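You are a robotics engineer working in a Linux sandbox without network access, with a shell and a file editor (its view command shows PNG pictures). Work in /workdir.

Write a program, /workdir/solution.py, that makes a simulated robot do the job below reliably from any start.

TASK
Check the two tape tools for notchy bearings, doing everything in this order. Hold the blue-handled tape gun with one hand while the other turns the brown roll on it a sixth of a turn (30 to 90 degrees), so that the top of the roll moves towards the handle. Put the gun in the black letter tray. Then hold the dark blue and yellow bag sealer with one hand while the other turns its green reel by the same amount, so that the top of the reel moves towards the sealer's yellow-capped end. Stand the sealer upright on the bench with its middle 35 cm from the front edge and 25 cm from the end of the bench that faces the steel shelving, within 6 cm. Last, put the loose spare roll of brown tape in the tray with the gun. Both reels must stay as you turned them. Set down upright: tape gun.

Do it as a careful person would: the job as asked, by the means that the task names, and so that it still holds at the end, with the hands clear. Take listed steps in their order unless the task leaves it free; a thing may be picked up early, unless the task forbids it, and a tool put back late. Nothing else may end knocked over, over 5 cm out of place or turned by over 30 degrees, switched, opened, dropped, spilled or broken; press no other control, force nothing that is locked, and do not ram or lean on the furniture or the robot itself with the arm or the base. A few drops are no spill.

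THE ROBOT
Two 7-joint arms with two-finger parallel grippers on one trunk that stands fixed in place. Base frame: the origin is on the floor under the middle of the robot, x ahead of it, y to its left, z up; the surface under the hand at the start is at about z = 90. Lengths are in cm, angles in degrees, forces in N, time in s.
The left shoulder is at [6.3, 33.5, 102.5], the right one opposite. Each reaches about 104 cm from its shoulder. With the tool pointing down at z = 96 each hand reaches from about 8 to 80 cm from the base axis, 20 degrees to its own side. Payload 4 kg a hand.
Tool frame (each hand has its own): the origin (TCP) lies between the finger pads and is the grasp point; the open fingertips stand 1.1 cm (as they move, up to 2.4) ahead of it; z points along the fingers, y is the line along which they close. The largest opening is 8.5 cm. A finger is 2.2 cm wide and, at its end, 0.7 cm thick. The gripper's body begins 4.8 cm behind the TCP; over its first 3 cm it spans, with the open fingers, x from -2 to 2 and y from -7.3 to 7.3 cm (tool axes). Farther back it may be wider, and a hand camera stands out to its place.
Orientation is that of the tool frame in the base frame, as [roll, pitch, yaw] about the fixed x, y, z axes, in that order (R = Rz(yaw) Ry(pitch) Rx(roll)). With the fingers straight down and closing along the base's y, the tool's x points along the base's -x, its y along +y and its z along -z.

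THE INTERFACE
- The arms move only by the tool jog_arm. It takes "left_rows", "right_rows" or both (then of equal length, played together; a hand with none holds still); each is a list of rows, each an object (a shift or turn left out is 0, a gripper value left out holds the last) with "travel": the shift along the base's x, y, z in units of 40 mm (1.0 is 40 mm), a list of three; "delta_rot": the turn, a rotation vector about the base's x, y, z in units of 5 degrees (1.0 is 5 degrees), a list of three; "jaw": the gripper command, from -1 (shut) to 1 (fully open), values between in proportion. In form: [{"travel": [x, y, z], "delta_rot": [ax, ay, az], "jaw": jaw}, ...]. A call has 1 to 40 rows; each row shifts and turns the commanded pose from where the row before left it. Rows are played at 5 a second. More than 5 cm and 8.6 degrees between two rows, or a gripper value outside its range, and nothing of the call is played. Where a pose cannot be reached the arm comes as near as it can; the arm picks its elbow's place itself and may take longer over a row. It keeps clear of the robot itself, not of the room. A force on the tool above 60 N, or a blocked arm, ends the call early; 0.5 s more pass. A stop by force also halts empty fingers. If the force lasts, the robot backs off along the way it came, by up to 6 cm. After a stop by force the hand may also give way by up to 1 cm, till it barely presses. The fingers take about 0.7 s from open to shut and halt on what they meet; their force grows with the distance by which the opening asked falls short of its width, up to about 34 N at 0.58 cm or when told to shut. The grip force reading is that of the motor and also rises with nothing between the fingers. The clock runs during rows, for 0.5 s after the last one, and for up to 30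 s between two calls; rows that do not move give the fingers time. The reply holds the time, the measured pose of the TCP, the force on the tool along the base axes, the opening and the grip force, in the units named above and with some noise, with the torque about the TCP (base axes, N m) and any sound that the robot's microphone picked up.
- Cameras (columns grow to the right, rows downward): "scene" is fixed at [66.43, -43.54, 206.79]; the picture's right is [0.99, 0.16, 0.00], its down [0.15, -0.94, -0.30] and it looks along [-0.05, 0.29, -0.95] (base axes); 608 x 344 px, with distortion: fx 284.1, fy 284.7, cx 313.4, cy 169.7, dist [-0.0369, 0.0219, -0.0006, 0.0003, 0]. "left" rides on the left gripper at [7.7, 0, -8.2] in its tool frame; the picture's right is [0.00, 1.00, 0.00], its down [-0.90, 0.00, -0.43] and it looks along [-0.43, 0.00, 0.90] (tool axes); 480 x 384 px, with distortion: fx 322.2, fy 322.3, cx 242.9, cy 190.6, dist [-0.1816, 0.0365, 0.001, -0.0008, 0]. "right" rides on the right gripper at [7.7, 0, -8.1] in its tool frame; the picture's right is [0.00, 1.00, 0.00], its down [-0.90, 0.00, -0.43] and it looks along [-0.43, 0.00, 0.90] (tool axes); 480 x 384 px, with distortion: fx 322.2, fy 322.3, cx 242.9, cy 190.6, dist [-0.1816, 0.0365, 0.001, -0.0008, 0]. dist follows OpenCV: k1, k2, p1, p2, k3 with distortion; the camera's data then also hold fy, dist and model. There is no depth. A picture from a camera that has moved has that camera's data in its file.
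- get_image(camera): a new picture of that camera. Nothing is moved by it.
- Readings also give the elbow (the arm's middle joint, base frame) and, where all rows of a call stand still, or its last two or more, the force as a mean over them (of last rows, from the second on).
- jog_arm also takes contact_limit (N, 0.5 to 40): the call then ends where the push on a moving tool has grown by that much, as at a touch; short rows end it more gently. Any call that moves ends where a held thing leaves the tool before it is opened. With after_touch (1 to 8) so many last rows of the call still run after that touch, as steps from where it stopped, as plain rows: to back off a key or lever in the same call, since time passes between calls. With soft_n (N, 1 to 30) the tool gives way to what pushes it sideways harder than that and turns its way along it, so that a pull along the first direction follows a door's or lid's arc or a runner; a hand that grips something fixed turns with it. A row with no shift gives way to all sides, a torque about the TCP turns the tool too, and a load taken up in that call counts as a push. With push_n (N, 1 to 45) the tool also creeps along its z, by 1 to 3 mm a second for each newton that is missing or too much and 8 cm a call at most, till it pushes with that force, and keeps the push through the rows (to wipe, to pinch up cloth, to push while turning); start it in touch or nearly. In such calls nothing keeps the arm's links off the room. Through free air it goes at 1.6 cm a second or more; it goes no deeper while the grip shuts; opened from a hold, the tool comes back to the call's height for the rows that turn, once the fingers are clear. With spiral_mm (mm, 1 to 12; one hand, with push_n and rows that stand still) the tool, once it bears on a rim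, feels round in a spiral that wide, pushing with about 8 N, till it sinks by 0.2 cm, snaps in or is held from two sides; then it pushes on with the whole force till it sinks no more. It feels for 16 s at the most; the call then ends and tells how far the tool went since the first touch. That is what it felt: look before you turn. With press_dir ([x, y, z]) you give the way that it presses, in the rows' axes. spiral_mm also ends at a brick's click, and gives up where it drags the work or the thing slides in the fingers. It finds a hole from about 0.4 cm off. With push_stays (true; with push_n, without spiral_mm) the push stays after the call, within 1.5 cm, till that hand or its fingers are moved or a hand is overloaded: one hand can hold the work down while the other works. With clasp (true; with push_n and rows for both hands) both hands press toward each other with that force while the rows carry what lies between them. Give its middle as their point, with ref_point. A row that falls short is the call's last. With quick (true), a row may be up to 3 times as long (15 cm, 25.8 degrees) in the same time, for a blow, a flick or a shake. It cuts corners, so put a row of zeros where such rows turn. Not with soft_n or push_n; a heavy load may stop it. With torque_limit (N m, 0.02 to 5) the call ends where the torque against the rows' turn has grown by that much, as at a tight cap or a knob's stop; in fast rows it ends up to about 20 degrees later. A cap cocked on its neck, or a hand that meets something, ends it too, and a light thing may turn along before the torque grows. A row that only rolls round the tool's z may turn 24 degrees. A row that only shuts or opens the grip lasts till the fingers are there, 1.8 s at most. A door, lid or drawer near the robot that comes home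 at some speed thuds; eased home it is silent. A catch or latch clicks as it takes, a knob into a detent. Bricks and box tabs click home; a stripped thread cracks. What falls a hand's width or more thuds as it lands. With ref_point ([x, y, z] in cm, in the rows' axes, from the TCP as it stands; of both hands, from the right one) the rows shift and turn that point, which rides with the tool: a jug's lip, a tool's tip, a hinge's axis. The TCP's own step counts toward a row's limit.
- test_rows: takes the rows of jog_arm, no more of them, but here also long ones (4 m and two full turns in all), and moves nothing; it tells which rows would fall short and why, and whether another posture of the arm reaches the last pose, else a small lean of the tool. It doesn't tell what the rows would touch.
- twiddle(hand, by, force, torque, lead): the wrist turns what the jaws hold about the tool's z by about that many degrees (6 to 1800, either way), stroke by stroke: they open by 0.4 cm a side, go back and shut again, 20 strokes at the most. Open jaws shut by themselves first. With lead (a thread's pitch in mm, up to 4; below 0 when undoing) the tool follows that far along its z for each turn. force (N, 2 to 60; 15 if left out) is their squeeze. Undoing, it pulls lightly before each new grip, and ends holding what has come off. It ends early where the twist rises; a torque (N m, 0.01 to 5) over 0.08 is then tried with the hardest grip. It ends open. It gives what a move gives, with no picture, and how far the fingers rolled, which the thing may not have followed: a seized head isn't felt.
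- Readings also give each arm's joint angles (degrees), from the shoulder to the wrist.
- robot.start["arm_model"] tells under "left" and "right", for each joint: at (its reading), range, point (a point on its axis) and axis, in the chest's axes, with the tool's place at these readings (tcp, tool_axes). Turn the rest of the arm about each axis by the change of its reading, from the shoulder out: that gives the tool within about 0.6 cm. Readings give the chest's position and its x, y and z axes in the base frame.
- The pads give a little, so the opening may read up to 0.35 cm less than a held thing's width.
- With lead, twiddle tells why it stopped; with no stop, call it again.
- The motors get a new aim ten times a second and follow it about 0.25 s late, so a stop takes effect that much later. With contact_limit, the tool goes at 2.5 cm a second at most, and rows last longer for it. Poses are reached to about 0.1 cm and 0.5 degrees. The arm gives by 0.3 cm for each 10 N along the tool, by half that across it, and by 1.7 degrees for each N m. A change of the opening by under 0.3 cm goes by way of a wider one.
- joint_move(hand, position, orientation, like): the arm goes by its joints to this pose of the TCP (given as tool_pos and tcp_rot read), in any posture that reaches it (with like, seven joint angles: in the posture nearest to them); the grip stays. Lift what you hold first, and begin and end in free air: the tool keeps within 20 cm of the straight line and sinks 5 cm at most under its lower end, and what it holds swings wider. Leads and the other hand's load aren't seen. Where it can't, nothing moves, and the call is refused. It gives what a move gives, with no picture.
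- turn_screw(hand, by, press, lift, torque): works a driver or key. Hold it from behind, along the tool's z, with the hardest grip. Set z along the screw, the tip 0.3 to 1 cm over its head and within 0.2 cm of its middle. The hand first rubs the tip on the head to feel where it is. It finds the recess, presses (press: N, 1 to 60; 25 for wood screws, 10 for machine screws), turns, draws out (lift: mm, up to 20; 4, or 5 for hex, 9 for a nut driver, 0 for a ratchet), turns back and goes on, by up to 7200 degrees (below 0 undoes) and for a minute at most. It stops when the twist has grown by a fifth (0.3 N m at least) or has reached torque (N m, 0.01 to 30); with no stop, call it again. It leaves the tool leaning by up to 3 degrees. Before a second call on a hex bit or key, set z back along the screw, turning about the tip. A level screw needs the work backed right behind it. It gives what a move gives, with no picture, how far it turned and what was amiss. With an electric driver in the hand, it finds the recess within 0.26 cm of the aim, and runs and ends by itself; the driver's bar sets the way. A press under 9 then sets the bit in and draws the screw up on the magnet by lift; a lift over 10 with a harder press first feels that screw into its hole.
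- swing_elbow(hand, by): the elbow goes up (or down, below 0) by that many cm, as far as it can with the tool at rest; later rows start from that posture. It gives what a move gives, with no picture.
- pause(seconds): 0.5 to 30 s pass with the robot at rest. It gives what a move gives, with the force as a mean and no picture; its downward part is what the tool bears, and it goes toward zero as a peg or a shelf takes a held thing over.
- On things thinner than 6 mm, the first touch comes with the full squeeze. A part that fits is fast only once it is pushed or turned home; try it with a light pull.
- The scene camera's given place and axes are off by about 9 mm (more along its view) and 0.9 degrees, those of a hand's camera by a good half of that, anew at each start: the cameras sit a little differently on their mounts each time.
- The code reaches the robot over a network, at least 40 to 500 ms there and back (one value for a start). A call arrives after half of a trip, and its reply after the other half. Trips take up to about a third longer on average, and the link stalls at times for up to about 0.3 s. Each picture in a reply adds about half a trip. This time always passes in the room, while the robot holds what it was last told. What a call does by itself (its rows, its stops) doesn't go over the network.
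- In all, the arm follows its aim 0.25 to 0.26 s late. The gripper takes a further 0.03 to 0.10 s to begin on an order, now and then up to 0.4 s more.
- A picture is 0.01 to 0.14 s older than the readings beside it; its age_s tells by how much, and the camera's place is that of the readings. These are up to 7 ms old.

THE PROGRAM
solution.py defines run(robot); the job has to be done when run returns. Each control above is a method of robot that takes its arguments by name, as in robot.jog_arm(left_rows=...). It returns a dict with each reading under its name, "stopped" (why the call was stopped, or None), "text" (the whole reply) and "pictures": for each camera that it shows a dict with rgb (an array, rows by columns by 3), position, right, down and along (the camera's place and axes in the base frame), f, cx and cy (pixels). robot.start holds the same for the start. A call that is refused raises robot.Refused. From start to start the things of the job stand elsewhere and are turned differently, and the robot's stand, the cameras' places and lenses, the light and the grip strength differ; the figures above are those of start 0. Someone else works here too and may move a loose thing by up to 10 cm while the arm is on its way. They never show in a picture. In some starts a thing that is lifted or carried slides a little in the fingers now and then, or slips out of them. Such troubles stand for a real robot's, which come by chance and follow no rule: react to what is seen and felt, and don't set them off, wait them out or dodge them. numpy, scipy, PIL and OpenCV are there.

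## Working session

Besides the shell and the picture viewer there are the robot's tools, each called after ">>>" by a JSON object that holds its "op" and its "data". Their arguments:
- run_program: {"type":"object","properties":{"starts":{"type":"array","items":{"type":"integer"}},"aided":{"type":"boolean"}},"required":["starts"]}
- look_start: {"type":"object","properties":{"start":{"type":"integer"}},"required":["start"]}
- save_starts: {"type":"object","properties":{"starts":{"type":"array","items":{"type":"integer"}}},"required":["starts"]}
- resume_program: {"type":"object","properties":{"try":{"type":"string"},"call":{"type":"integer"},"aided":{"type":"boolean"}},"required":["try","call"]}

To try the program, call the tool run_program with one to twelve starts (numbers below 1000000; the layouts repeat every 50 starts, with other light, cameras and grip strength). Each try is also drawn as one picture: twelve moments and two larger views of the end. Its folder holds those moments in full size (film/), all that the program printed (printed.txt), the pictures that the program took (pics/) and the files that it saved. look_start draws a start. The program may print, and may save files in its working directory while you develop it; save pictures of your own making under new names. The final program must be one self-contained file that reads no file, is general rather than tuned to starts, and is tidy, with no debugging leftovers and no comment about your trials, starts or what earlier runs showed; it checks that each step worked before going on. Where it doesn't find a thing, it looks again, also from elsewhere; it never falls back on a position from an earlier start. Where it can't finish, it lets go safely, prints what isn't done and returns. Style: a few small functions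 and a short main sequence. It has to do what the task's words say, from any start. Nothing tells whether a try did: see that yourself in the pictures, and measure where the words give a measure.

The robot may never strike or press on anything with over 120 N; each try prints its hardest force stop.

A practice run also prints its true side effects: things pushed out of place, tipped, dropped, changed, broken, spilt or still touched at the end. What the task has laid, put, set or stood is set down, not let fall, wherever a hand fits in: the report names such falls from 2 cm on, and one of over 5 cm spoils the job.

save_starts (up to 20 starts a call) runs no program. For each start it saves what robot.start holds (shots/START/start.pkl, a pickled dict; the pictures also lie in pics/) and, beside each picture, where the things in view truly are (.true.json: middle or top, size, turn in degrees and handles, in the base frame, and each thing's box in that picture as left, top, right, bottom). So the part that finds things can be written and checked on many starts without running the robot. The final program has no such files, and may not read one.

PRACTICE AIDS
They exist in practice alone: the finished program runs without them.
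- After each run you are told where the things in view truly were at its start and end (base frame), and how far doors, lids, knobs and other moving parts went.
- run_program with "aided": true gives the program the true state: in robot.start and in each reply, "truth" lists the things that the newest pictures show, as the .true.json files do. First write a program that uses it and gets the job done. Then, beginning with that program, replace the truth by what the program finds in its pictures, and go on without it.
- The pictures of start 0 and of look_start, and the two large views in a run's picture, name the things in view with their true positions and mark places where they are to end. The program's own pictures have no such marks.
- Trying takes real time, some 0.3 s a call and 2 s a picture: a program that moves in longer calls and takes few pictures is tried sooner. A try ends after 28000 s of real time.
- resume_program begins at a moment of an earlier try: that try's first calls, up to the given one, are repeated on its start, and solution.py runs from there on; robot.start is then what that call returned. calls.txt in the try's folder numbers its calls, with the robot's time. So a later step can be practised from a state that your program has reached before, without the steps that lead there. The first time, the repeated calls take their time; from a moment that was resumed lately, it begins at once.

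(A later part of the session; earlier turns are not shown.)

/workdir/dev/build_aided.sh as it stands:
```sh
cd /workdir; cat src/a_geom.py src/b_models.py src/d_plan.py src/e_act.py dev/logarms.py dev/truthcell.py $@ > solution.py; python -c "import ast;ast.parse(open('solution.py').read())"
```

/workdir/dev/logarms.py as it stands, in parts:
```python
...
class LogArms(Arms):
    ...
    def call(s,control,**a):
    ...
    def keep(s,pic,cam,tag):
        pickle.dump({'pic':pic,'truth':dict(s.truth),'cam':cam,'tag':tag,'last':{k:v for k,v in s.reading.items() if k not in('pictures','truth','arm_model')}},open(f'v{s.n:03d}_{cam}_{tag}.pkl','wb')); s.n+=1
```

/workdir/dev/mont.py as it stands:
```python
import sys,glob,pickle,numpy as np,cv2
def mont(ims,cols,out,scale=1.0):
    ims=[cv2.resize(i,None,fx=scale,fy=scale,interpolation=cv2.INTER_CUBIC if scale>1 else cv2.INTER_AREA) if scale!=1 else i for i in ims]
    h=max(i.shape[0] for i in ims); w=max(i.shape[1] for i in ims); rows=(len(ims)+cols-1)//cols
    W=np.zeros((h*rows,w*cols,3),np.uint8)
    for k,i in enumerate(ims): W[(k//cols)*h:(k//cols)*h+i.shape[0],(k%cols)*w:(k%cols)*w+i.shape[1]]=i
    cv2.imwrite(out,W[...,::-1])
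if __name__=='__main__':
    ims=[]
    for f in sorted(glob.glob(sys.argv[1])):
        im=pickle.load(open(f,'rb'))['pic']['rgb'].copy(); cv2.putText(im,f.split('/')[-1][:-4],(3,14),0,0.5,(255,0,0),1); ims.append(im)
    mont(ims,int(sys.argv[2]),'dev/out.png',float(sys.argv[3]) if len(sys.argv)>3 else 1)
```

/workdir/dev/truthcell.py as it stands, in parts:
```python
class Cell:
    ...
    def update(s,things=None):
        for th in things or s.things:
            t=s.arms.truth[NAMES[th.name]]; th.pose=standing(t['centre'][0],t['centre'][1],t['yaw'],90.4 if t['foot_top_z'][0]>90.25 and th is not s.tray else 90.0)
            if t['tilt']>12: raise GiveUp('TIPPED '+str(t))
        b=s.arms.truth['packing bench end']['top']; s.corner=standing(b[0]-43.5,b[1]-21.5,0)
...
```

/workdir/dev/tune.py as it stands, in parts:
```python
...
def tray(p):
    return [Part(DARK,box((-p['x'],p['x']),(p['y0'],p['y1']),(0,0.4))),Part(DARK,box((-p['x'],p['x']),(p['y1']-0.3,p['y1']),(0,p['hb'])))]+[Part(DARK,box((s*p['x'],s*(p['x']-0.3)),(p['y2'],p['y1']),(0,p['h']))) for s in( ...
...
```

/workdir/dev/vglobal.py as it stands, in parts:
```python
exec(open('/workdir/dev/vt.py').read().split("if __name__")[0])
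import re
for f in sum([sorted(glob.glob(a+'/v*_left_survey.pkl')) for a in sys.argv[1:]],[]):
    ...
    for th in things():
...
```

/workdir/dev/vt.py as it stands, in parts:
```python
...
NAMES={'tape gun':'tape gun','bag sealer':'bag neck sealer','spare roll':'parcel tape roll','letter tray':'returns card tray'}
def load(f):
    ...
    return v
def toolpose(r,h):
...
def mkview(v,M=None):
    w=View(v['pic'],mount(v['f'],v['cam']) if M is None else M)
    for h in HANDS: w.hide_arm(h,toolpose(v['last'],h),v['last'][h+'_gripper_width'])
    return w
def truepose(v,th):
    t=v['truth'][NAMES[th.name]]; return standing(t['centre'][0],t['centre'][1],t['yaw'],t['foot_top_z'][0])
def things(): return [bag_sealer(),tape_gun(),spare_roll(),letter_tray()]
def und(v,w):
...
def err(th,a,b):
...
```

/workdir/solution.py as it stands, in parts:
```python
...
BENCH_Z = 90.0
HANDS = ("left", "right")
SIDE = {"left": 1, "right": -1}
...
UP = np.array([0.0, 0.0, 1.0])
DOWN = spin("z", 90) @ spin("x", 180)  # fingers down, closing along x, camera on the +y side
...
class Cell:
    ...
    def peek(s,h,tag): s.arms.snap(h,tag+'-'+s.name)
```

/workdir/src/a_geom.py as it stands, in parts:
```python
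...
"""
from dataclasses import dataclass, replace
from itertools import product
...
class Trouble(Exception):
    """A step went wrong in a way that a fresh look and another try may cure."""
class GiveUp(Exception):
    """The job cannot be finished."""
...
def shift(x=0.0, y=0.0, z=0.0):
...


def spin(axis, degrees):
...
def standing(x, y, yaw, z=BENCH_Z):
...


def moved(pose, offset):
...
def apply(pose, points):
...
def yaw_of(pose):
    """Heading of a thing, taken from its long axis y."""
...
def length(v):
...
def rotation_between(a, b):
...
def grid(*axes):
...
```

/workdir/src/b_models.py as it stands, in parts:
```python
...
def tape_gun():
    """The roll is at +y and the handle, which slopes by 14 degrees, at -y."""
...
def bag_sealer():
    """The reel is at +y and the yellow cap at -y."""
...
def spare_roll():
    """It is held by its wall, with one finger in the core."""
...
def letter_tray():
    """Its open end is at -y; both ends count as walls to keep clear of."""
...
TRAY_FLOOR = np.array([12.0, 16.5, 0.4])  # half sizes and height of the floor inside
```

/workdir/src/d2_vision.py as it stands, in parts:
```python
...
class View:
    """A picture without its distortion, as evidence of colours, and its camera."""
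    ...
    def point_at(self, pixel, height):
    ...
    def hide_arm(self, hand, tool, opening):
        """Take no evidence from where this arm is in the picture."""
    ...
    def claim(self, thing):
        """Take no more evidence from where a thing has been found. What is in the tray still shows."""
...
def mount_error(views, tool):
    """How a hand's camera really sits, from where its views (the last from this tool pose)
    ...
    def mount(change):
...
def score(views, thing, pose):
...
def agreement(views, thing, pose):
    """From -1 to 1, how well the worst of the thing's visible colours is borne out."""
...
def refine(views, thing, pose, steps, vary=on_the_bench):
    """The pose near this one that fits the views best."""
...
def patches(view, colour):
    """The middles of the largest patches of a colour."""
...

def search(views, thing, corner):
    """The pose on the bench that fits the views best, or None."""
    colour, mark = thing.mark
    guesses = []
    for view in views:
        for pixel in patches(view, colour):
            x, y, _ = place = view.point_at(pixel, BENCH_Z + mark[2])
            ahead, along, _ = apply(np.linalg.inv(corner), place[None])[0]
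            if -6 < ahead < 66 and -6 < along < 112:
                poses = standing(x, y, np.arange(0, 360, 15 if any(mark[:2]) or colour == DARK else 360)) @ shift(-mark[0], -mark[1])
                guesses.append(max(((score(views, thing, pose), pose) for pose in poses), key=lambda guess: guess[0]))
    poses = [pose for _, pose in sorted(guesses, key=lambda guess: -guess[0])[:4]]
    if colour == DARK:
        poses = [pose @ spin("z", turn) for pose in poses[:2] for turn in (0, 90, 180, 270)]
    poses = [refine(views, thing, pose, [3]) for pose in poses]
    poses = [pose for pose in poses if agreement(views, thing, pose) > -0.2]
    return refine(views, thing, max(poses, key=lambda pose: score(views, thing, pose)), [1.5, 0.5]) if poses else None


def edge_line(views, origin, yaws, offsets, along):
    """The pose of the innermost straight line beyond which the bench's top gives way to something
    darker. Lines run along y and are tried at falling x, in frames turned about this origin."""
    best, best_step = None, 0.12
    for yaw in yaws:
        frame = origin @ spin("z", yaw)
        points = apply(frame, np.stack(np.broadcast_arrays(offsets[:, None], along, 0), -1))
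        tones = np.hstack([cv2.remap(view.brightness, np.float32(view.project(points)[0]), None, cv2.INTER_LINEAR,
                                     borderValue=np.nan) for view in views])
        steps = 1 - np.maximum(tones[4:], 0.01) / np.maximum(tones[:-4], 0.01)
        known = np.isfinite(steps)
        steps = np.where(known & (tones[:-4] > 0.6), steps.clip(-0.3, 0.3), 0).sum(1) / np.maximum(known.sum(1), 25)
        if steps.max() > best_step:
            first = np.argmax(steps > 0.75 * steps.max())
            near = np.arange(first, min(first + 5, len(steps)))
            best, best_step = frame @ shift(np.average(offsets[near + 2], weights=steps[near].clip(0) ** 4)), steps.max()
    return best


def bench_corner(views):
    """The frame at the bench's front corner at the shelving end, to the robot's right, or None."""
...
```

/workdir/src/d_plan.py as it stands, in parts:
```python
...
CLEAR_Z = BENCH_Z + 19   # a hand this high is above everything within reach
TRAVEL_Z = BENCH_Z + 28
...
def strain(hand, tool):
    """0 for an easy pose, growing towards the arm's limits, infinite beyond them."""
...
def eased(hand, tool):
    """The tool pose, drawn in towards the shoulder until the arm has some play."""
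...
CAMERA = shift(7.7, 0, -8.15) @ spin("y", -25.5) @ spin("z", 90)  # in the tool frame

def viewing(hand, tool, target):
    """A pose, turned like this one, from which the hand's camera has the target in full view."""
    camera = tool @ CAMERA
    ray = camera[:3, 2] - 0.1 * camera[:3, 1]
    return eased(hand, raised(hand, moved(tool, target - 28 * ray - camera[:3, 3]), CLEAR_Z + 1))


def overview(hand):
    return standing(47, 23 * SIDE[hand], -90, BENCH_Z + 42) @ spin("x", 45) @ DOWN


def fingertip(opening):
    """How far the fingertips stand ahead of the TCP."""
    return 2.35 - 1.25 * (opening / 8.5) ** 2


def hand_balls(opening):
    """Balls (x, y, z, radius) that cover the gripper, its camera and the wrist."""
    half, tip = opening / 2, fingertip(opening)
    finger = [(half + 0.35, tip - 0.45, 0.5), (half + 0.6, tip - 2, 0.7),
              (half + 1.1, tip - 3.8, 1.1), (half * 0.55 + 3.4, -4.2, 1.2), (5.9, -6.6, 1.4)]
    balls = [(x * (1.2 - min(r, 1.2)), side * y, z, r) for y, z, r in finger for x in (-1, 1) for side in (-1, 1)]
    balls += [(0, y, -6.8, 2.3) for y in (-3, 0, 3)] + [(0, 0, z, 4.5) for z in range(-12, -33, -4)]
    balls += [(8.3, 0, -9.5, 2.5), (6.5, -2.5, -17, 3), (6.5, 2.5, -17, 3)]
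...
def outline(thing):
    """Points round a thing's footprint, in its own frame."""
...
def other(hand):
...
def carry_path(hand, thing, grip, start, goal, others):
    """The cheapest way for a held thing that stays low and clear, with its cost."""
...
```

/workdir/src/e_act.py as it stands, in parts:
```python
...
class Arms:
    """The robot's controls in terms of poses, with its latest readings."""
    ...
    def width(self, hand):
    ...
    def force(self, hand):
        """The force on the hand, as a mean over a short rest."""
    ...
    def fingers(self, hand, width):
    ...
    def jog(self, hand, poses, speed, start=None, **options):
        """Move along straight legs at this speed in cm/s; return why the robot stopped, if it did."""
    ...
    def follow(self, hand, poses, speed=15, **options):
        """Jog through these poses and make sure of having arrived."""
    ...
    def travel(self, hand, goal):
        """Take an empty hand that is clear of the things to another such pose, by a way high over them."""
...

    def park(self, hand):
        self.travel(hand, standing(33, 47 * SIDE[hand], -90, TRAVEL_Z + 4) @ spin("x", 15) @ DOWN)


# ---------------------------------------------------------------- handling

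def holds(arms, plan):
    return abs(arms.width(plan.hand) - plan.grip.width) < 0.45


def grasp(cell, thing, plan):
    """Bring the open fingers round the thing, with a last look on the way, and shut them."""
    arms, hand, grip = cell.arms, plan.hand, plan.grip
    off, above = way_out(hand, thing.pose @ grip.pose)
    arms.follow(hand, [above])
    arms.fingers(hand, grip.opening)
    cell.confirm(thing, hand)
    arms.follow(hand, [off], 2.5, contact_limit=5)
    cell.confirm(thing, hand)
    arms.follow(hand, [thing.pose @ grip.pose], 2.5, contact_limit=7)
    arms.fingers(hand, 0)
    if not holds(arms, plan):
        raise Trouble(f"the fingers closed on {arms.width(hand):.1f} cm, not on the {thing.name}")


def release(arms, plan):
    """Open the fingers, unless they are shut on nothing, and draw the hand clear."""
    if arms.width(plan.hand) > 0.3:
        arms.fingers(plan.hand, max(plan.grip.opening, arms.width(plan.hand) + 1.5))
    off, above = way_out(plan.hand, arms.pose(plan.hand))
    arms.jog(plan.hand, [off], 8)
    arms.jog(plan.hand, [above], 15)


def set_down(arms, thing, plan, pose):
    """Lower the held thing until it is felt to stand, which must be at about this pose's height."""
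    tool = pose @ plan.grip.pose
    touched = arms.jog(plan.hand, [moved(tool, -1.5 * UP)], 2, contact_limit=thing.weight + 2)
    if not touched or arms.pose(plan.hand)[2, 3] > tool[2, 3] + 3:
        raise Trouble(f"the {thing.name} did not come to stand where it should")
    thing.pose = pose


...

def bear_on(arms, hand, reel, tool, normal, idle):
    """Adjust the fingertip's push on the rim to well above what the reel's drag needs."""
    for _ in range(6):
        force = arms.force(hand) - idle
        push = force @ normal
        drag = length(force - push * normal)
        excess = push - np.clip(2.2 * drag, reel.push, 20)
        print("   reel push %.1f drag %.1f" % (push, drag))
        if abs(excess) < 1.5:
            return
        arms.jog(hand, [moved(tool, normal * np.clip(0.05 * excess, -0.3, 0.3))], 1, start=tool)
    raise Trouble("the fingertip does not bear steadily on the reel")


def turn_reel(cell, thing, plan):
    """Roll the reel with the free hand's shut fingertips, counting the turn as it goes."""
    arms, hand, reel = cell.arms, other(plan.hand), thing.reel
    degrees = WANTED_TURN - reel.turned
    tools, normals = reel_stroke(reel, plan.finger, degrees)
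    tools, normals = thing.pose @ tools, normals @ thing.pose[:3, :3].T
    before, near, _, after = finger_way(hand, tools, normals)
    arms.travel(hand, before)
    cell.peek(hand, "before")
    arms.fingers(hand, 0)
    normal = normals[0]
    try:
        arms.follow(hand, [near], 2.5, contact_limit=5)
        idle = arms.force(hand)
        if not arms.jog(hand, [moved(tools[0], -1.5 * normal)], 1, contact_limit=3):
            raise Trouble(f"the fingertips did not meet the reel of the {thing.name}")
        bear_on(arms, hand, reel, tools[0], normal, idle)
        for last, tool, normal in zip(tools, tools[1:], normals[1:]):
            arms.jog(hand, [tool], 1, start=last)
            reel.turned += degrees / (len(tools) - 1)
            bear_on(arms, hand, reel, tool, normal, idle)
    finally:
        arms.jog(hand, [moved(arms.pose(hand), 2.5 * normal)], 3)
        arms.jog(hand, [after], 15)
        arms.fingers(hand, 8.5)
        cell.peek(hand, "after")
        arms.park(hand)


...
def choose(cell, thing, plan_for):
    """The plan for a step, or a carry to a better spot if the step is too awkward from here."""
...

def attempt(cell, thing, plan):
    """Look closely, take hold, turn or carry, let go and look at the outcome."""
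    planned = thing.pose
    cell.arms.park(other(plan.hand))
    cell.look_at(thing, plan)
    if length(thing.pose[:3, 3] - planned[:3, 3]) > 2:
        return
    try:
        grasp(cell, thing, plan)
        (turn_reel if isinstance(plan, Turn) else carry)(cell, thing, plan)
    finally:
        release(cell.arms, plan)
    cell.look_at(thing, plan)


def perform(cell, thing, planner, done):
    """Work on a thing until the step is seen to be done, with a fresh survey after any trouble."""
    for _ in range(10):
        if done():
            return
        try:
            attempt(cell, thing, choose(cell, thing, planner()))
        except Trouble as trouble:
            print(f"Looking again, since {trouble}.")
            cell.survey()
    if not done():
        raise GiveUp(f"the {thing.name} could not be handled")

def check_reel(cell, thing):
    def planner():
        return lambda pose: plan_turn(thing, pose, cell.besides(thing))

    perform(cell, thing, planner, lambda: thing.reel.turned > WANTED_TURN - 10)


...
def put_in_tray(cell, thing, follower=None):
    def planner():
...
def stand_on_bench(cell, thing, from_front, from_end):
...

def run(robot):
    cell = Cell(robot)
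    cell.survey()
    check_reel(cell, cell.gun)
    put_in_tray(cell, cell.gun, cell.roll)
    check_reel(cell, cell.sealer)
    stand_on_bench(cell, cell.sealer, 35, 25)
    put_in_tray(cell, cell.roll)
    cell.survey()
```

```bash
cd /workdir && export OMP_NUM_THREADS=1; python - <<'E'
s=open('src/d2_vision.py').read()
a=s.index("def search("); b=s.index("def edge_line")
s=s[:a]+'''def guesses(views, thing, corner):
    """Rough poses on the free part of the bench, one for each patch of the thing's telling colour."""
    colour, mark = thing.mark
    yaws = np.arange(0, 360, 15 if any(mark[:2]) or colour == DARK else 360)
    for view in views:
        for pixel in patches(view, colour):
            x, y, _ = place = view.point_at(pixel, BENCH_Z + mark[2])
            ahead, along, _ = apply(np.linalg.inv(corner), place[None])[0]
            if -6 < ahead < 66 and -6 < along < 112:
                yield max(standing(x, y, yaws) @ shift(-mark[0], -mark[1]), key=lambda pose: score(views, thing, pose))


def search(views, thing, corner):
    """The pose on the bench that fits the views best, or None."""
    poses = [*guesses(views, thing, corner)] + [thing.pose] * (thing.pose is not None)
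    if thing.mark[0] == DARK:
        poses = sorted(poses, key=lambda pose: -score(views, thing, pose))[:2]
        poses = [pose @ spin("z", turn) for pose in poses for turn in (0, 90, 180, 270)]
    poses = [refine(views, thing, pose, [3]) for pose in poses]
    poses = [pose for pose in poses if agreement(views, thing, pose) > -0.2]
    if not poses:
        return None
    pose = refine(views, thing, max(poses, key=lambda pose: score(views, thing, pose)), [1.5, 0.5])
    return pose if agreement(views, thing, pose) > 0.1 else None


'''+s[b:]
open('src/d2_vision.py','w').write(s)
s=open('src/d_plan.py').read()
a=s.index("def viewing("); b=s.index("def fingertip")
s=s[:a]+'''def viewing(hand, tool, target):
    """A pose within reach, turned much like this one, from which the hand's camera faces the target."""
    about_x, about_y = grid(range(-45, 46, 15), range(-45, 46, 15))
    tools = spin("x", about_x) @ spin("y", about_y) @ tool
    camera = tools @ CAMERA
    ray = camera[:, :3, 2] - 0.1 * camera[:, :3, 1]
    tools = moved(tools, target - camera[:, :3, 3])
    distance = np.maximum(28, (CLEAR_Z + 1 - tools[:, 2, 3]) / np.maximum(-ray[:, 2], 0.1))
    tools = moved(tools, -distance[:, None] * ray)
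    too_level = (tools[:, 2, 2] > -0.5) | (ray[:, 2] > -0.7)
    cost = strain(hand, tools).clip(0, 20) + np.hypot(about_x, about_y) / 25 + distance / 8 + 50 * too_level
    return eased(hand, tools[np.argmin(cost)])


VANTAGES = [(47, 23, 42, 45), (55, 33, 42, 45), (48, 14, 46, 35), (66, 25, 38, 35)]  # x, y, height, tilt


def overview(hand, vantage=VANTAGES[0]):
    x, y, height, tilt = vantage
    return standing(x, y * SIDE[hand], -90, BENCH_Z + height) @ spin("x", tilt) @ DOWN


'''+s[b:]
open('src/d_plan.py','w').write(s)
s=open('dev/vt.py').read()
s=s.replace("[bag_sealer(),tape_gun(),spare_roll(),letter_tray()]","[letter_tray(),bag_sealer(),tape_gun(),spare_roll()]")
open('dev/vt.py','w').write(s)
E
python dev/vglobal.py 'runs/*'; cat > dev/vstart.py <<'E'
exec(open('/workdir/dev/vt.py').read().split("if __name__")[0])
import json
for h in HANDS: print([round(float(strain(h,overview(h,v))),2) for v in VANTAGES])
for s in range(50):
    st=load(f'shots/{s}/start.pkl'); ws=[]; truth={}
    for c in('left','right','scene'):
        truth.update({t['name']:t for t in json.load(open(f'shots/{s}/pics/000_{c}.true.json'))['things']})
        ws.append(mkview({'pic':st['pictures'][c],'last':st},np.eye(4)))
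    v={'truth':truth}; b=truth['packing bench end']['top']; corner=standing(b[0]-43.5,b[1]-21.5,0); ws=ws[2:]
    c=bench_corner(ws); e=None if c is None else (np.linalg.inv(corner)@c@[35,25,0,1]-[35,25,0,1])[:2].round(1); out=[]
    if e is None or abs(e).max()>3: out+=['corner',e]
    for th in things():
        th.pose=search(ws,th,corner)
        if th.pose is None: out+=[th.name,'NONE']; continue
        e=err(th,th.pose,truepose(v,th)).round(1)
        if length(e[:2])>4.5 or abs(e[2])>12: out+=[th.name[-4:],e,'%.2f'%agreement(ws,th,th.pose)]
        for w in ws: w.claim(th)
    if out: print(s,*out)
E
python dev/vstart.py
```

```text
007_start3/v000 corner [0.3 0.5] 0.1s tray [-0.2  0.5  0.1] 0.92 aler [ 0.1 -0.2 -0.4] 0.63  gun [ 0.2 -0.   0.3] 0.69 roll [ 0.1 -0.2  0. ] 0.63 1.7s
011_start0/v000 corner [0.3 0.4] 0.1s tray [-0.4  0.1 -0.1] 0.90 aler [0.3 0.1 0.6] 0.55  gun [-0.2  0.2 -0.3] 0.68 roll [ 0.2 -0.2  0. ] 0.69 1.9s
011_start0/v046 corner [-0.   0.3] 0.1s tray [-0.4  0.1 -0.1] 0.67 aler [ 0.2  0.1 -0.5] 0.57  gun [-0.1  0.4 -0.4] 0.73 roll [ 0.1 -0.4  0. ] 0.59 1.7s
011_start0/v052 corner [-0.   0.3] 0.1s tray [-0.4  0.   0.1] 0.68 aler [ 0.2  0.  -0.6] 0.57  gun [-0.1  0.3 -0.2] 0.72 roll [ 0.1 -0.4  0. ] 0.63 1.7s
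011_start0/v063 corner [-0.   0.3] 0.1s tray [-0.4  0.   0. ] 0.44 aler [ 0.2  0.  -0.6] 0.57  gun [-0.1  0.5  0. ] 0.73 roll [-0.4 -0.4  0. ] 0.74 1.8s
011_start1/v000 corner [ 0.  -0.8] 0.1s tray [ 0.  -0.2 -0.4] 0.89 aler [ 0.2 -0.2 -0.5] 0.40  gun [-0.1  0.1  0.6] 0.72 roll [0.2 0.1 0. ] 0.68 1.6s
011_start1/v045 corner [ 0.  -0.8] 0.1s tray [-0.  -0.2 -0.4] 0.44 aler [ 0.2  0.1 -1. ] 0.51  gun [ 0.2  0.2 -0.5] 0.78 roll [-0.  -0.1  0. ] 0.71 1.6s
011_start13/v000 corner [ 0.1 -0.9] 0.1s tray [ 0.4 -0.2 -0.2] 0.89 aler [-0.1  0.  -0.7] 0.49  gun [-0.1  0.1 -0.6] 0.56 roll [-0.   0.1  0. ] 0.39 1.3s
011_start13/v058 corner [ 0.1 -0.9] 0.1s tray [ 0.4 -0.2 -0.4] 0.42 aler [ 0.1  0.1 -1.8] 0.41  gun [ 0.6  0.4 -0.7] 0.63 roll [ 0.2 -0.3  0. ] 0.76 1.2s
[0.01, 0.0, 0.18, 0.18]
[0.01, 0.0, 0.18, 0.18]
2 tray [ -5.3  -3.4 -92.2] 0.61
3 spare roll NONE
4 tray [  0.    3.2 179.9] 0.88 bag sealer NONE tape gun NONE
7 tray [  -1.    -1.2 -178.8] 0.79 bag sealer NONE tape gun NONE
10 bag sealer NONE
11 tray [ -0.5  -4.  179.8] 0.64
14 aler [-41.9  60.4 177.6] 0.90
16 spare roll NONE
17 tray [  -0.4   -1.2 -179.6] 0.23
20 tray [ 26.6 -64.6  87.6] 0.69
21 tray [ -0.6   0.5 179.6] 0.87
28 tray [ -4.6 -14.3 -11.5] 0.39 bag sealer NONE tape gun NONE
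29 spare roll NONE
30 bag sealer NONE
31 tray [-6.8  2.5  0. ] 0.38
32 spare roll NONE
34 spare roll NONE
36 spare roll NONE
39 bag sealer NONE spare roll NONE
42 tray [  -0.8    0.2 -179. ] 0.91 bag sealer NONE
44 corner [-4.1 -0.9] tray [ 5.3 -0.8 -3.5] 0.58
45 tray [-4.7 -7.2 86.2] 0.27
46 bag sealer NONE tape gun NONE
48 corner [-3.7  1.2] tray [ -5.6  -8.2 -91.9] 0.56
49 corner [-3.5 -2.4] tray [-8.8 -1.6 -3.5] 0.57
```

```bash
cd /workdir && export OMP_NUM_THREADS=1; cat > dev/vheld.py <<'E'
exec(open('/workdir/dev/vt.py').read().split("if __name__")[0])
T={t.name.split()[1]:t for t in things()}
for f in sum([sorted(glob.glob(a)) for a in sys.argv[1:]],[]):
    tag=f.split('_')[-1][:-4]
    if not tag.startswith(('held','over')): continue
    v=load(f); th=T[tag.split('-')[1]]; w=mkview(v); p0=truepose(v,th); tool=toolpose(v['last'],v['cam']); t=v['truth'][NAMES[th.name]]
    for o in T.values():
        if o is not th and NAMES[o.name] in v['truth']: o.pose=truepose(v,o); w.claim(o)
    def vary(pose,c): return moved(tool@spin('y',5*c[2])@np.linalg.inv(tool)@pose, c[0]*UP+c[1]*np.cross(UP,tool[:3,1]))
    def vary2(pose,c): return moved(tool@spin('y',5*c[2])@np.linalg.inv(tool)@pose, c[0]*UP)
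    def vary1(pose,c): return moved(pose, c[0]*UP)
    out=[]
    for fn in(vary,vary2,vary1):
        p=refine([w],th,p0,[1,0.4],fn); d=p@np.linalg.inv(p0); q=apply(d,tool[None,:3,3])[0]-tool[:3,3]
        out+=['|',np.round([q[2],np.hypot(*q[:2]),rotation_between(p0,p)@tool[:3,1]],1),'%.2f'%agreement([w],th,p)]
    print(f[9:-4],'tilt',t['tilt'],'rel z %.1f'%(tool[2,3]-t['foot_top_z'][0]),*out)
E
python dev/vheld.py 'runs/011*/v*'
```

```text
start0/v012_right_held-gun tilt 0 rel z 6.5 | [ 0.   0.4 -1.9] 0.88 | [-0.2  0.   1.2] 0.89 | [-0.2  0.   0. ] 0.90
start0/v013_right_held-gun tilt 0 rel z 6.6 | [ 0.1  0.5 -2.8] 0.82 | [-0.2  0.   1.1] 0.83 | [-0.4  0.   0. ] 0.83
start0/v014_right_held-gun tilt 0 rel z 6.6 | [ 0.   0.4 -2.9] 0.85 | [-0.3  0.   0.7] 0.86 | [-0.2  0.   0. ] 0.86
start0/v015_right_held-gun tilt 0 rel z 6.6 | [ 0.1  0.4 -2.3] 0.84 | [-0.1  0.   1.1] 0.84 | [-0.1  0.   0. ] 0.84
start0/v016_right_over-gun tilt 0 rel z 6.6 | [-0.1  0.4 -2.4] 0.83 | [-0.3  0.   0.7] 0.83 | [-0.5  0.   0. ] 0.84
start0/v027_right_held-sealer tilt 0 rel z 12.5 | [-0.3  0.1  2.3] 0.63 | [0.  0.  1.1] 0.64 | [0.2 0.  0. ] 0.66
start0/v028_right_held-sealer tilt 0 rel z 12.7 | [-1.2  0.5  5.5] 0.60 | [-0.1  0.   1.7] 0.61 | [0. 0. 0.] 0.66
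start0/v029_right_held-sealer tilt 0 rel z 12.6 | [-0.3  0.1  2.8] 0.66 | [-0.2  0.   2.2] 0.67 | [0.1 0.  0. ] 0.70
start0/v030_right_held-sealer tilt 2 rel z 13.8 | [0.1 0.3 5.8] 0.68 | [-1.   0.  11.2] 0.71 | [0.7 0.  0. ] 0.63
start0/v031_right_held-sealer tilt 3 rel z 13.9 | [1.2 0.6 3. ] 0.73 | [0.4 0.  4.1] 0.46 | [1.1 0.  0. ] 0.73
start0/v032_right_held-sealer tilt 3 rel z 13.8 | [-1.1  0.9  7.9] 0.65 | [-0.3  0.   5.5] 0.94 | [-2.2  0.   0. ] 0.61
start0/v033_right_held-sealer tilt 3 rel z 13.9 | [0.6 0.4 4.4] 0.69 | [-0.1  0.   6.3] 0.66 | [1. 0. 0.] 0.72
start0/v034_right_held-sealer tilt 3 rel z 13.9 | [-0.2  0.2  6.8] 0.60 | [-0.4  0.   6.4] 0.62 | [0.7 0.  0. ] 0.63
start0/v035_right_over-sealer tilt 3 rel z 13.8 | [-0.2  0.2  7. ] 0.73 | [-0.4  0.   6.8] 0.73 | [0.8 0.  0. ] 0.79
start0/v040_left_held-roll tilt 1 rel z 3.9 | [ 0.2  0.1 -1.6] 0.94 | [ 0.3  0.  -1.5] 0.92 | [0.3 0.  0. ] 0.92
start0/v041_left_held-roll tilt 0 rel z 6.5 | [0.1 0.1 0.5] 0.72 | [0.  0.  1.4] 0.73 | [0. 0. 0.] 0.71
start0/v042_left_held-roll tilt 0 rel z 6.5 | [ 0.   0.2 -0.4] 0.68 | [0. 0. 2.] 0.68 | [0.1 0.  0. ] 0.66
start0/v043_left_held-roll tilt 11 rel z 8.1 | [ 0.8  0.3 -0.6] 0.80 | [0.8 0.  2.6] 0.79 | [0.9 0.  0. ] 0.76
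start0/v044_left_held-roll tilt 11 rel z 8.1 | [ 0.8  0.8 -6.4] 0.72 | [0.8 0.  3.8] 0.72 | [0.9 0.  0. ] 0.69
start0/v045_left_over-roll tilt 10 rel z 8.1 | [ 0.8  0.3 -0.1] 0.75 | [0.9 0.  3.4] 0.75 | [0.9 0.  0. ] 0.70
start0/v058_left_held-roll tilt 0 rel z 4.1 | [ 0.1  0.2 -0.7] 0.71 | [0.2 0.  2.1] 0.69 | [0.3 0.  0. ] 0.68
start0/v059_left_held-roll tilt 1 rel z 4.0 | [ 0.2  0.2 -3.1] 0.78 | [ 0.3  0.  -1.3] 0.77 | [0.2 0.  0. ] 0.77
start0/v060_left_held-roll tilt 0 rel z 4.0 | [ 0.1  0.2 -0.6] 0.68 | [0.2 0.  4.3] 0.66 | [0.3 0.  0. ] 0.67
start0/v061_left_over-roll tilt 1 rel z 4.1 | [0.1 0.1 2.4] 0.70 | [0.2 0.  3.8] 0.69 | [0.4 0.  0. ] 0.69
start1/v012_right_held-gun tilt 0 rel z 6.8 | [ 0.5  0.1 -0.1] 0.73 | [ 0.5  0.  -0.5] 0.72 | [0.4 0.  0. ] 0.71
start1/v013_right_held-gun tilt 1 rel z 6.7 | [ 0.6  0.1 -0.7] 0.89 | [ 0.6  0.  -0.2] 0.90 | [0.6 0.  0. ] 0.90
start1/v014_right_held-gun tilt 0 rel z 6.8 | [ 0.5  0.  -0.6] 0.70 | [ 0.5  0.  -0.4] 0.70 | [0.5 0.  0. ] 0.69
start1/v015_right_held-gun tilt 1 rel z 6.8 | [ 0.5  0.  -0.6] 0.74 | [ 0.4  0.  -0.7] 0.74 | [0.4 0.  0. ] 0.73
start1/v016_right_over-gun tilt 0 rel z 6.8 | [ 0.5  0.  -0.8] 0.78 | [ 0.5  0.  -0.7] 0.78 | [0.3 0.  0. ] 0.77
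start1/v027_right_held-sealer tilt 0 rel z 12.3 | [-0.1  0.3 -1.1] 0.79 | [-0.3  0.   0.9] 0.75 | [-0.2  0.   0. ] 0.75
start1/v028_right_held-sealer tilt 0 rel z 12.3 | [-0.3  0.3 -1.2] 0.72 | [-0.4  0.  -0.6] 0.72 | [-0.4  0.   0. ] 0.71
start1/v029_right_held-sealer tilt 0 rel z 12.3 | [-0.1  0.  -0.9] 0.66 | [-0.1  0.  -1. ] 0.66 | [-0.1  0.   0. ] 0.64
start1/v030_right_held-sealer tilt 0 rel z 12.3 | [-0.3  0.2 -0.6] 0.64 | [-0.2  0.  -1.2] 0.60 | [-0.2  0.   0. ] 0.59
start1/v031_right_held-sealer tilt 0 rel z 12.4 | [-0.8  0.5  7.7] 0.49 | [-0.3  0.   1.5] 0.61 | [-0.4  0.   0. ] 0.64
start1/v032_right_held-sealer tilt 0 rel z 12.2 | [-0.3  0.3 -0.5] 0.79 | [-0.1  0.  -0.1] 0.77 | [-0.1  0.   0. ] 0.76
start1/v033_right_held-sealer tilt 0 rel z 12.2 | [-0.6  0.4 -0.9] 0.75 | [-0.6  0.   0.9] 0.67 | [-0.5  0.   0. ] 0.68
start1/v034_right_over-sealer tilt 0 rel z 12.3 | [-0.9  0.4  0.3] 0.71 | [-0.8  0.   1.8] 0.68 | [-0.5  0.   0. ] 0.70
start1/v039_right_held-roll tilt 1 rel z 4.0 | [ 0.3  0.1 -0.5] 0.87 | [ 0.4  0.  -0.5] 0.87 | [0.3 0.  0. ] 0.87
start1/v040_right_held-roll tilt 1 rel z 4.0 | [ 0.5  0.1 -0.1] 0.67 | [ 0.6  0.  -1.9] 0.67 | [0.5 0.  0. ] 0.67
start1/v041_right_held-roll tilt 1 rel z 4.0 | [0.2 0.1 2. ] 0.65 | [0.3 0.  2.6] 0.65 | [0.5 0.  0. ] 0.64
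start1/v042_right_held-roll tilt 1 rel z 4.0 | [0.3 0.  1.7] 0.84 | [0.2 0.  2.2] 0.84 | [0.3 0.  0. ] 0.84
start1/v043_right_over-roll tilt 1 rel z 4.0 | [0.3 0.1 1.6] 0.87 | [0.3 0.  1.9] 0.87 | [0.4 0.  0. ] 0.87
start13/v012_right_held-gun tilt 3 rel z 5.4 | [ 0.3  0.2 -1.2] 0.84 | [0.5 0.  8. ] 0.86 | [0.5 0.  0. ] 0.82
start13/v013_right_held-gun tilt 5 rel z 5.8 | [ 1.   0.2 -3.1] 0.40 | [ 1.1  0.  12.5] 0.43 | [1.4 0.  0. ] 0.39
start13/v014_right_held-gun tilt 4 rel z 5.5 | [ 0.4  0.3 16. ] 0.47 | [ 0.3  0.  13.2] 0.45 | [1.4 0.  0. ] 0.37
start13/v015_right_held-gun tilt 4 rel z 5.6 | [1.3 0.1 2.1] 0.28 | [ 1.5  0.  10.6] 0.29 | [1.2 0.  0. ] 0.25
start13/v016_right_held-gun tilt 4 rel z 5.6 | [1.5 0.1 3.2] -0.08 | [1.6 0.  7.2] -0.08 | [1.5 0.  0. ] -0.08
start13/v017_right_over-gun tilt 4 rel z 5.4 | [ 1.5  0.1 -0.9] 0.07 | [1.5 0.  7. ] 0.07 | [1.6 0.  0. ] 0.06
start13/v022_left_held-gun tilt 1 rel z 6.8 | [ 0.4  0.7 -6.1] 0.76 | [-0.2  0.   1.5] -0.60 | [-0.2  0.   0. ] -0.60
start13/v023_left_held-gun tilt 0 rel z 6.7 | [ 0.4  0.7 -6.4] 0.76 | [-0.2  0.   0.8] -0.83 | [-0.3  0.   0. ] -0.83
start13/v024_left_held-gun tilt 1 rel z 7.1 | [ 0.4  0.7 -5.5] 0.78 | [-0.3  0.   1.3] -0.58 | [-0.1  0.   0. ] -0.57
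start13/v025_left_held-gun tilt 1 rel z 7.2 | [ 0.5  0.7 -6.6] 0.78 | [-0.3  0.   0.8] -0.55 | [-0.3  0.   0. ] -0.55
start13/v026_left_held-gun tilt 1 rel z 7.1 | [ 0.2  0.4 -2.7] 0.82 | [-0.1  0.   1.4] -0.23 | [-0.1  0.   0. ] -0.21
start13/v027_left_held-gun tilt 0 rel z 7.2 | [ 0.2  0.4 -3.6] 0.84 | [-0.2  0.   0.4] -0.32 | [-0.2  0.   0. ] -0.31
start13/v028_left_over-gun tilt 1 rel z 7.2 | [ 0.5  0.6 -5. ] 0.85 | [-0.1  0.   1.4] -0.58 | [-0.  0.  0.] -0.57
start13/v039_right_held-sealer tilt 1 rel z 12.6 | [0.  0.  0.4] 0.67 | [-0.   0.   0.4] 0.67 | [0.1 0.  0. ] 0.68
start13/v040_right_held-sealer tilt 0 rel z 12.4 | [-0.7  0.3  2.9] 0.69 | [0.  0.  0.4] 0.72 | [0. 0. 0.] 0.74
start13/v041_right_held-sealer tilt 0 rel z 12.4 | [-0.2  0.1  1.2] 0.75 | [-0.1  0.   1.8] 0.73 | [0.1 0.  0. ] 0.74
start13/v042_right_held-sealer tilt 0 rel z 12.4 | [-2.1  0.1  6.7] 0.55 | [-2.4  0.   6.5] 0.55 | [-1.7  0.   0. ] 0.59
start13/v043_right_held-sealer tilt 0 rel z 12.4 | [0.2 0.  0.6] 0.74 | [0.1 0.  1.2] 0.73 | [0.2 0.  0. ] 0.74
start13/v044_right_held-sealer tilt 1 rel z 12.5 | [-0.2  0.1  1.2] 0.79 | [0.  0.  0.6] 0.79 | [0.1 0.  0. ] 0.80
start13/v045_right_over-sealer tilt 0 rel z 12.5 | [0.1 0.  0.4] 0.86 | [-0.   0.   0.8] 0.86 | [0.1 0.  0. ] 0.87
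start13/v050_left_held-roll tilt 1 rel z 4.0 | [ 0.1  0.2 -1.4] 0.95 | [ 0.3  0.  -0.1] 0.93 | [0.2 0.  0. ] 0.93
start13/v051_left_held-roll tilt 1 rel z 4.0 | [0.2 0.1 0.7] 0.88 | [0.2 0.  1. ] 0.87 | [0.3 0.  0. ] 0.87
start13/v052_left_held-roll tilt 1 rel z 4.0 | [ 0.1  0.2 -0. ] 0.68 | [0.2 0.  2.8] 0.65 | [0.4 0.  0. ] 0.64
start13/v053_left_held-roll tilt 4 rel z 4.4 | [0.6 0.  3.9] 0.67 | [0.6 0.  4.3] 0.67 | [0.8 0.  0. ] 0.66
start13/v054_left_held-roll tilt 4 rel z 4.5 | [0.6 0.  3.9] 0.72 | [0.6 0.  3.5] 0.72 | [0.9 0.  0. ] 0.70
start13/v055_left_held-roll tilt 4 rel z 4.5 | [0.6 0.  3.2] 0.73 | [0.7 0.  3.2] 0.73 | [0.9 0.  0. ] 0.72
start13/v056_left_over-roll tilt 4 rel z 4.4 | [0.6 0.1 5.7] 0.71 | [0.6 0.  5. ] 0.71 | [1. 0. 0.] 0.68
```

```bash
cd /workdir && export OMP_NUM_THREADS=1; python - <<'E'
s=open('src/a_geom.py').read()
s=s.replace("from dataclasses import","from copy import deepcopy\nfrom dataclasses import")
open('src/a_geom.py','w').write(s)

s=open('src/e_act.py').read()
a=s.index("    def park(self, hand):"); b=s.index("# ---------------------------------------------------------------- handling")
s=s[:a]+'''    def park(self, hand):
        self.travel(hand, standing(33, 47 * SIDE[hand], -90, TRAVEL_Z + 4) @ spin("x", 15) @ DOWN)


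class Cell:
    """The robot, the bench and the things, as far as the cameras have shown them."""

    def __init__(self, robot):
        self.arms = Arms(robot)
        self.things = self.tray, self.sealer, self.gun, self.roll = letter_tray(), bag_sealer(), tape_gun(), spare_roll()
        self.corner = None
        self.mounts = {camera: np.eye(4) for camera in (*HANDS, "scene")}

    def besides(self, thing):
        return [item for item in self.things if item is not thing]

    def picture(self, camera):
        return self.arms.call("get_image", camera=camera)["pictures"][camera]

    def view(self, camera, without=()):
        view = View(self.picture(camera), self.mounts[camera])
        for hand in HANDS:
            view.hide_arm(hand, self.arms.pose(hand), self.arms.width(hand))
        for thing in without:
            view.claim(thing)
        return view

    def calibrate(self):
        """Find how the hand cameras sit, from their open fingers before changing backgrounds."""
        for hand in HANDS:
            self.arms.fingers(hand, 8.6)
            views = []
            for vantage in VANTAGES[3], VANTAGES[1], VANTAGES[0]:
                self.arms.travel(hand, overview(hand, vantage))
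                views.append(View(self.picture(hand)))
            self.mounts[hand] = mount_error(views, self.arms.pose(hand))

    def place(self, views, thing, pose):
        """Note where a thing stands, on the bench or on the tray's floor."""
        inside = thing is not self.tray and (abs(apply(np.linalg.inv(self.tray.pose), pose[None, :3, 3])[0, :2]) < TRAY_FLOOR[:2]).all()
        thing.pose = refine(views, thing, standing(*pose[:2, 3], yaw_of(pose), BENCH_Z + inside * TRAY_FLOOR[2]), [0.5])

    def recognise(self, views):
        """Find the bench's corner and the things in these views; return the name of what is missing."""
        self.corner = bench_corner(views) if self.corner is None else self.corner
        if self.corner is None:
            return "bench's corner"
        for thing in self.things:
            pose = search(views, thing, self.corner)
            if pose is None:
                return thing.name
            self.place(views, thing, pose)
            for view in views:
                view.claim(thing)
        return None

    def survey(self):
        """Look over the whole bench, from more and more places until everything is found."""
        views = []
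        for vantage in VANTAGES:
            for hand in HANDS:
                self.arms.travel(hand, overview(hand, vantage))
                self.arms.fingers(hand, 8.6)
            views += [self.view(camera) for camera in (*HANDS, "scene")]
            missing = self.recognise(deepcopy(views))
            if not missing:
                return
        raise GiveUp(f"the {missing} is not to be seen standing on the bench")

    def look_at(self, thing, plan):
        """Find a thing closely, with the camera of the hand that takes it."""
        middle = thing.pose[:3, 3] + 0.6 * UP * thing.blocks[0][5]
        self.arms.travel(plan.hand, viewing(plan.hand, thing.pose @ plan.grip.pose, middle))
        self.arms.fingers(plan.hand, 8.6)
        views = [self.view(plan.hand, self.besides(thing))]
        pose = search(views, thing, self.corner)
        if pose is None or length(pose[:3, 3] - thing.pose[:3, 3]) > 3:
            raise Trouble(f"the {thing.name} is not where it was")
        self.place(views, thing, pose)

    def confirm(self, thing, hand):
        """Make sure that a thing still stands before the hand that is coming for it."""
        views = [self.view(hand, self.besides(thing))]
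        pose = refine(views, thing, thing.pose, [1.5, 0.5])
        if agreement(views, thing, pose) < 0 or length(apply(pose - thing.pose, outline(thing))).max() > 1.5:
            raise Trouble(f"the {thing.name} has been moved")
        thing.pose = pose

    def sag(self, thing, plan):
        """How far below its place in the fingers a held thing is seen."""
        views = [self.view(plan.hand, [self.tray])]
        pose = self.arms.pose(plan.hand) @ np.linalg.inv(plan.grip.pose)
        sags = np.arange(-1.5, 5, 0.2)
        return sags[np.argmax([score(views, thing, moved(pose, -sag * UP)) for sag in sags])]


'''+s[b:]
a=s.index("def set_down("); b=s.index("def bear_on")
s=s[:a]+'''def set_down(arms, thing, plan, pose, sag):
    """Lower the held thing until it is felt to stand, which must be at about this pose's height."""
    tool = pose @ plan.grip.pose
    touched = arms.jog(plan.hand, [moved(tool, -1.5 * UP)], 2, contact_limit=thing.weight + 2)
    if not touched or arms.pose(plan.hand)[2, 3] > tool[2, 3] + sag + 3:
        raise Trouble(f"the {thing.name} did not come to stand where it should")
    thing.pose = pose


def carry(cell, thing, plan):
    """Lift the held thing, take it to its goal leg by leg and set it down. If it slides in the
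    fingers or something goes wrong on the way, it is set down at the last free place."""
    arms, hand, grip = cell.arms, plan.hand, plan.grip
    path, _ = carry_path(hand, thing, grip, thing.pose, plan.goal, cell.besides(thing))
    if path is None:
        raise Trouble(f"there is no free way for the {thing.name}")
    low, behind, sag = path[0, 2, 3], path[:1], 0.0
    level = cell.sag(thing, plan)
    try:
        arms.follow(hand, behind @ grip.pose, 5)
        for leg in np.array_split(path, len(path) // 8 + 1):
            if grip.lifts:
                sag = max(cell.sag(thing, plan) - level, 0)
                light = -arms.force(hand)[2] < thing.weight / 2 - 1
                if light or (sag > 1.2 and behind[-1, 2, 3] == low):
                    raise Trouble(f"the {thing.name} has slid down in the fingers")
            arms.follow(hand, moved(leg @ grip.pose, sag * UP), 12)
            behind = np.concatenate([behind, leg])
        set_down(arms, thing, plan, plan.goal, sag)
    except Trouble:
        if arms.width(hand) > 0.3:
            back = behind[np.flatnonzero(behind[:, 2, 3] == low)[-1]:][::-1]
            arms.jog(hand, moved(back @ grip.pose, sag * UP), 8)
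            set_down(arms, thing, plan, standing(*back[-1, :2, 3], yaw_of(back[-1]), thing.pose[2, 3]), sag)
        raise


'''+s[b:]
s=s.replace('''        print("   reel push %.1f drag %.1f" % (push, drag))\n''','').replace("    for _ in range(6):\n        force","    for _ in range(9):\n        force")
s=s.replace('''    cell.peek(hand, "before")\n''','').replace('''        cell.peek(hand, "after")\n''','')
a=s.index("def attempt("); b=s.index("def check_reel")
s=s[:a]+'''def attempt(cell, thing, plan):
    """Look closely, take hold, turn or carry, and let go."""
    cell.arms.park(other(plan.hand))
    cell.look_at(thing, plan)
    try:
        grasp(cell, thing, plan)
        (turn_reel if isinstance(plan, Turn) else carry)(cell, thing, plan)
    finally:
        release(cell.arms, plan)


def perform(cell, thing, planner, done):
    """Work on a thing, with a fresh survey after each attempt, until the step is seen to be done."""
    for _ in range(12):
        if done():
            return
        try:
            attempt(cell, thing, choose(cell, thing, planner()))
        except Trouble as trouble:
            print(f"Looking again, since {trouble}.")
        cell.survey()
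    if not done():
        raise GiveUp(f"the {thing.name} could not be handled")


'''+s[b:]
a=s.index("def run(robot)")
s=s[:a]+'''def run(robot):
    cell = Cell(robot)
    steps = {"turn the tape gun's roll": lambda: check_reel(cell, cell.gun),
             "put the tape gun in the tray": lambda: put_in_tray(cell, cell.gun, cell.roll),
             "turn the bag sealer's reel": lambda: check_reel(cell, cell.sealer),
             "stand the bag sealer in its place": lambda: stand_on_bench(cell, cell.sealer, 35, 25),
             "put the spare roll in the tray": lambda: put_in_tray(cell, cell.roll)}
    to_do = list(steps)
    try:
        cell.calibrate()
        cell.survey()
        for name, step in steps.items():
            step()
            to_do.remove(name)
        for name, step in steps.items():  # puts back whatever has been moved since
            to_do = [name]
            step()
        print("The job is done.")
    except (GiveUp, Trouble) as reason:
        print(f"Stopping, since {reason}. Not done: {'; '.join(to_do)}.")
'''
open('src/e_act.py','w').write(s)
E
cat > dev/logcell.py <<'E'

_log=open('log.txt','w')
_print=print
def print(*a,**k):
    _print(*a,file=_log,flush=True)
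    if str(a[0]).startswith(('Look','Stop','The job','!')): _print(*a)
BaseCell=Cell
def _err(cell,th):
    t=cell.arms.truth.get(NAMES[th.name])
    if not t or th.pose is None: return None
    d=np.linalg.inv(standing(t['centre'][0],t['centre'][1],t['yaw'],t['foot_top_z'][0]))@th.pose
    return np.round([d[0,3],d[1,3],d[2,3],0 if th.name=='spare roll' else yaw_of(d)],1).tolist()
class Cell(BaseCell):
    def __init__(s,robot):
        super().__init__(robot); s.arms=LogArms(robot); s.tag='calib'
    def picture(s,cam):
        p=super().picture(cam); s.arms.keep({**p,'mount':s.mounts[cam]},cam,s.tag); return p
    def report(s,th):
        e=_err(s,th); print('ERR',s.tag,th.name,e)
        if e and (max(map(abs,e[:2]))>(1.5 if s.tag=='survey' else 0.7) or abs(e[3])>5): print('! error',s.arms.n-1,s.tag,th.name,e)
    def survey(s):
        s.tag='survey'; super().survey()
        for th in s.things: s.report(th)
        b=s.arms.truth.get('packing bench end')
        if b: print('ERR corner',(s.corner@[35,25,0,1])[:2]-[b['top'][0]-8.5,b['top'][1]+3.5])
    def look_at(s,th,plan):
        print('LOOK',th.name,type(plan).__name__,plan.hand,round(plan.cost,1),plan.grip.width,np.round(plan.goal[:3,3],1) if isinstance(plan,Carry) else '')
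        s.tag='look-'+th.name.split()[1]; super().look_at(th,plan); s.report(th)
    def confirm(s,th,hand):
        s.tag='confirm-'+th.name.split()[1]; super().confirm(th,hand); s.report(th)
    def sag(s,th,plan):
        s.tag='held-'+th.name.split()[1]; v=super().sag(th,plan); t=s.arms.truth.get(NAMES[th.name])
        if t: print('SAG %.1f true %.1f'%(v,(s.arms.pose(plan.hand)@np.linalg.inv(plan.grip.pose))[2,3]-t['foot_top_z'][0]),'tilt',t['tilt'])
        return v
E
cat > dev/build_dev.sh <<'E'
cd /workdir; cat src/a_geom.py src/b_models.py src/d_plan.py src/d2_vision.py src/e_act.py dev/logarms.py dev/logcell.py $@ > solution.py; python -c "import ast;ast.parse(open('solution.py').read())"
E
sh dev/build_dev.sh; python - <<'E'
s=open('/workdir/dev/vt.py').read()
s=s.replace("w=View(v['pic'],mount(v['f'],v['cam']) if M is None else M)","w=View(v['pic'],M if M is not None else v['pic']['mount'] if 'mount' in v['pic'] else mount(v['f'],v['cam']))")
open('/workdir/dev/vt.py','w').write(s)
E
```

```text
(no output)
```

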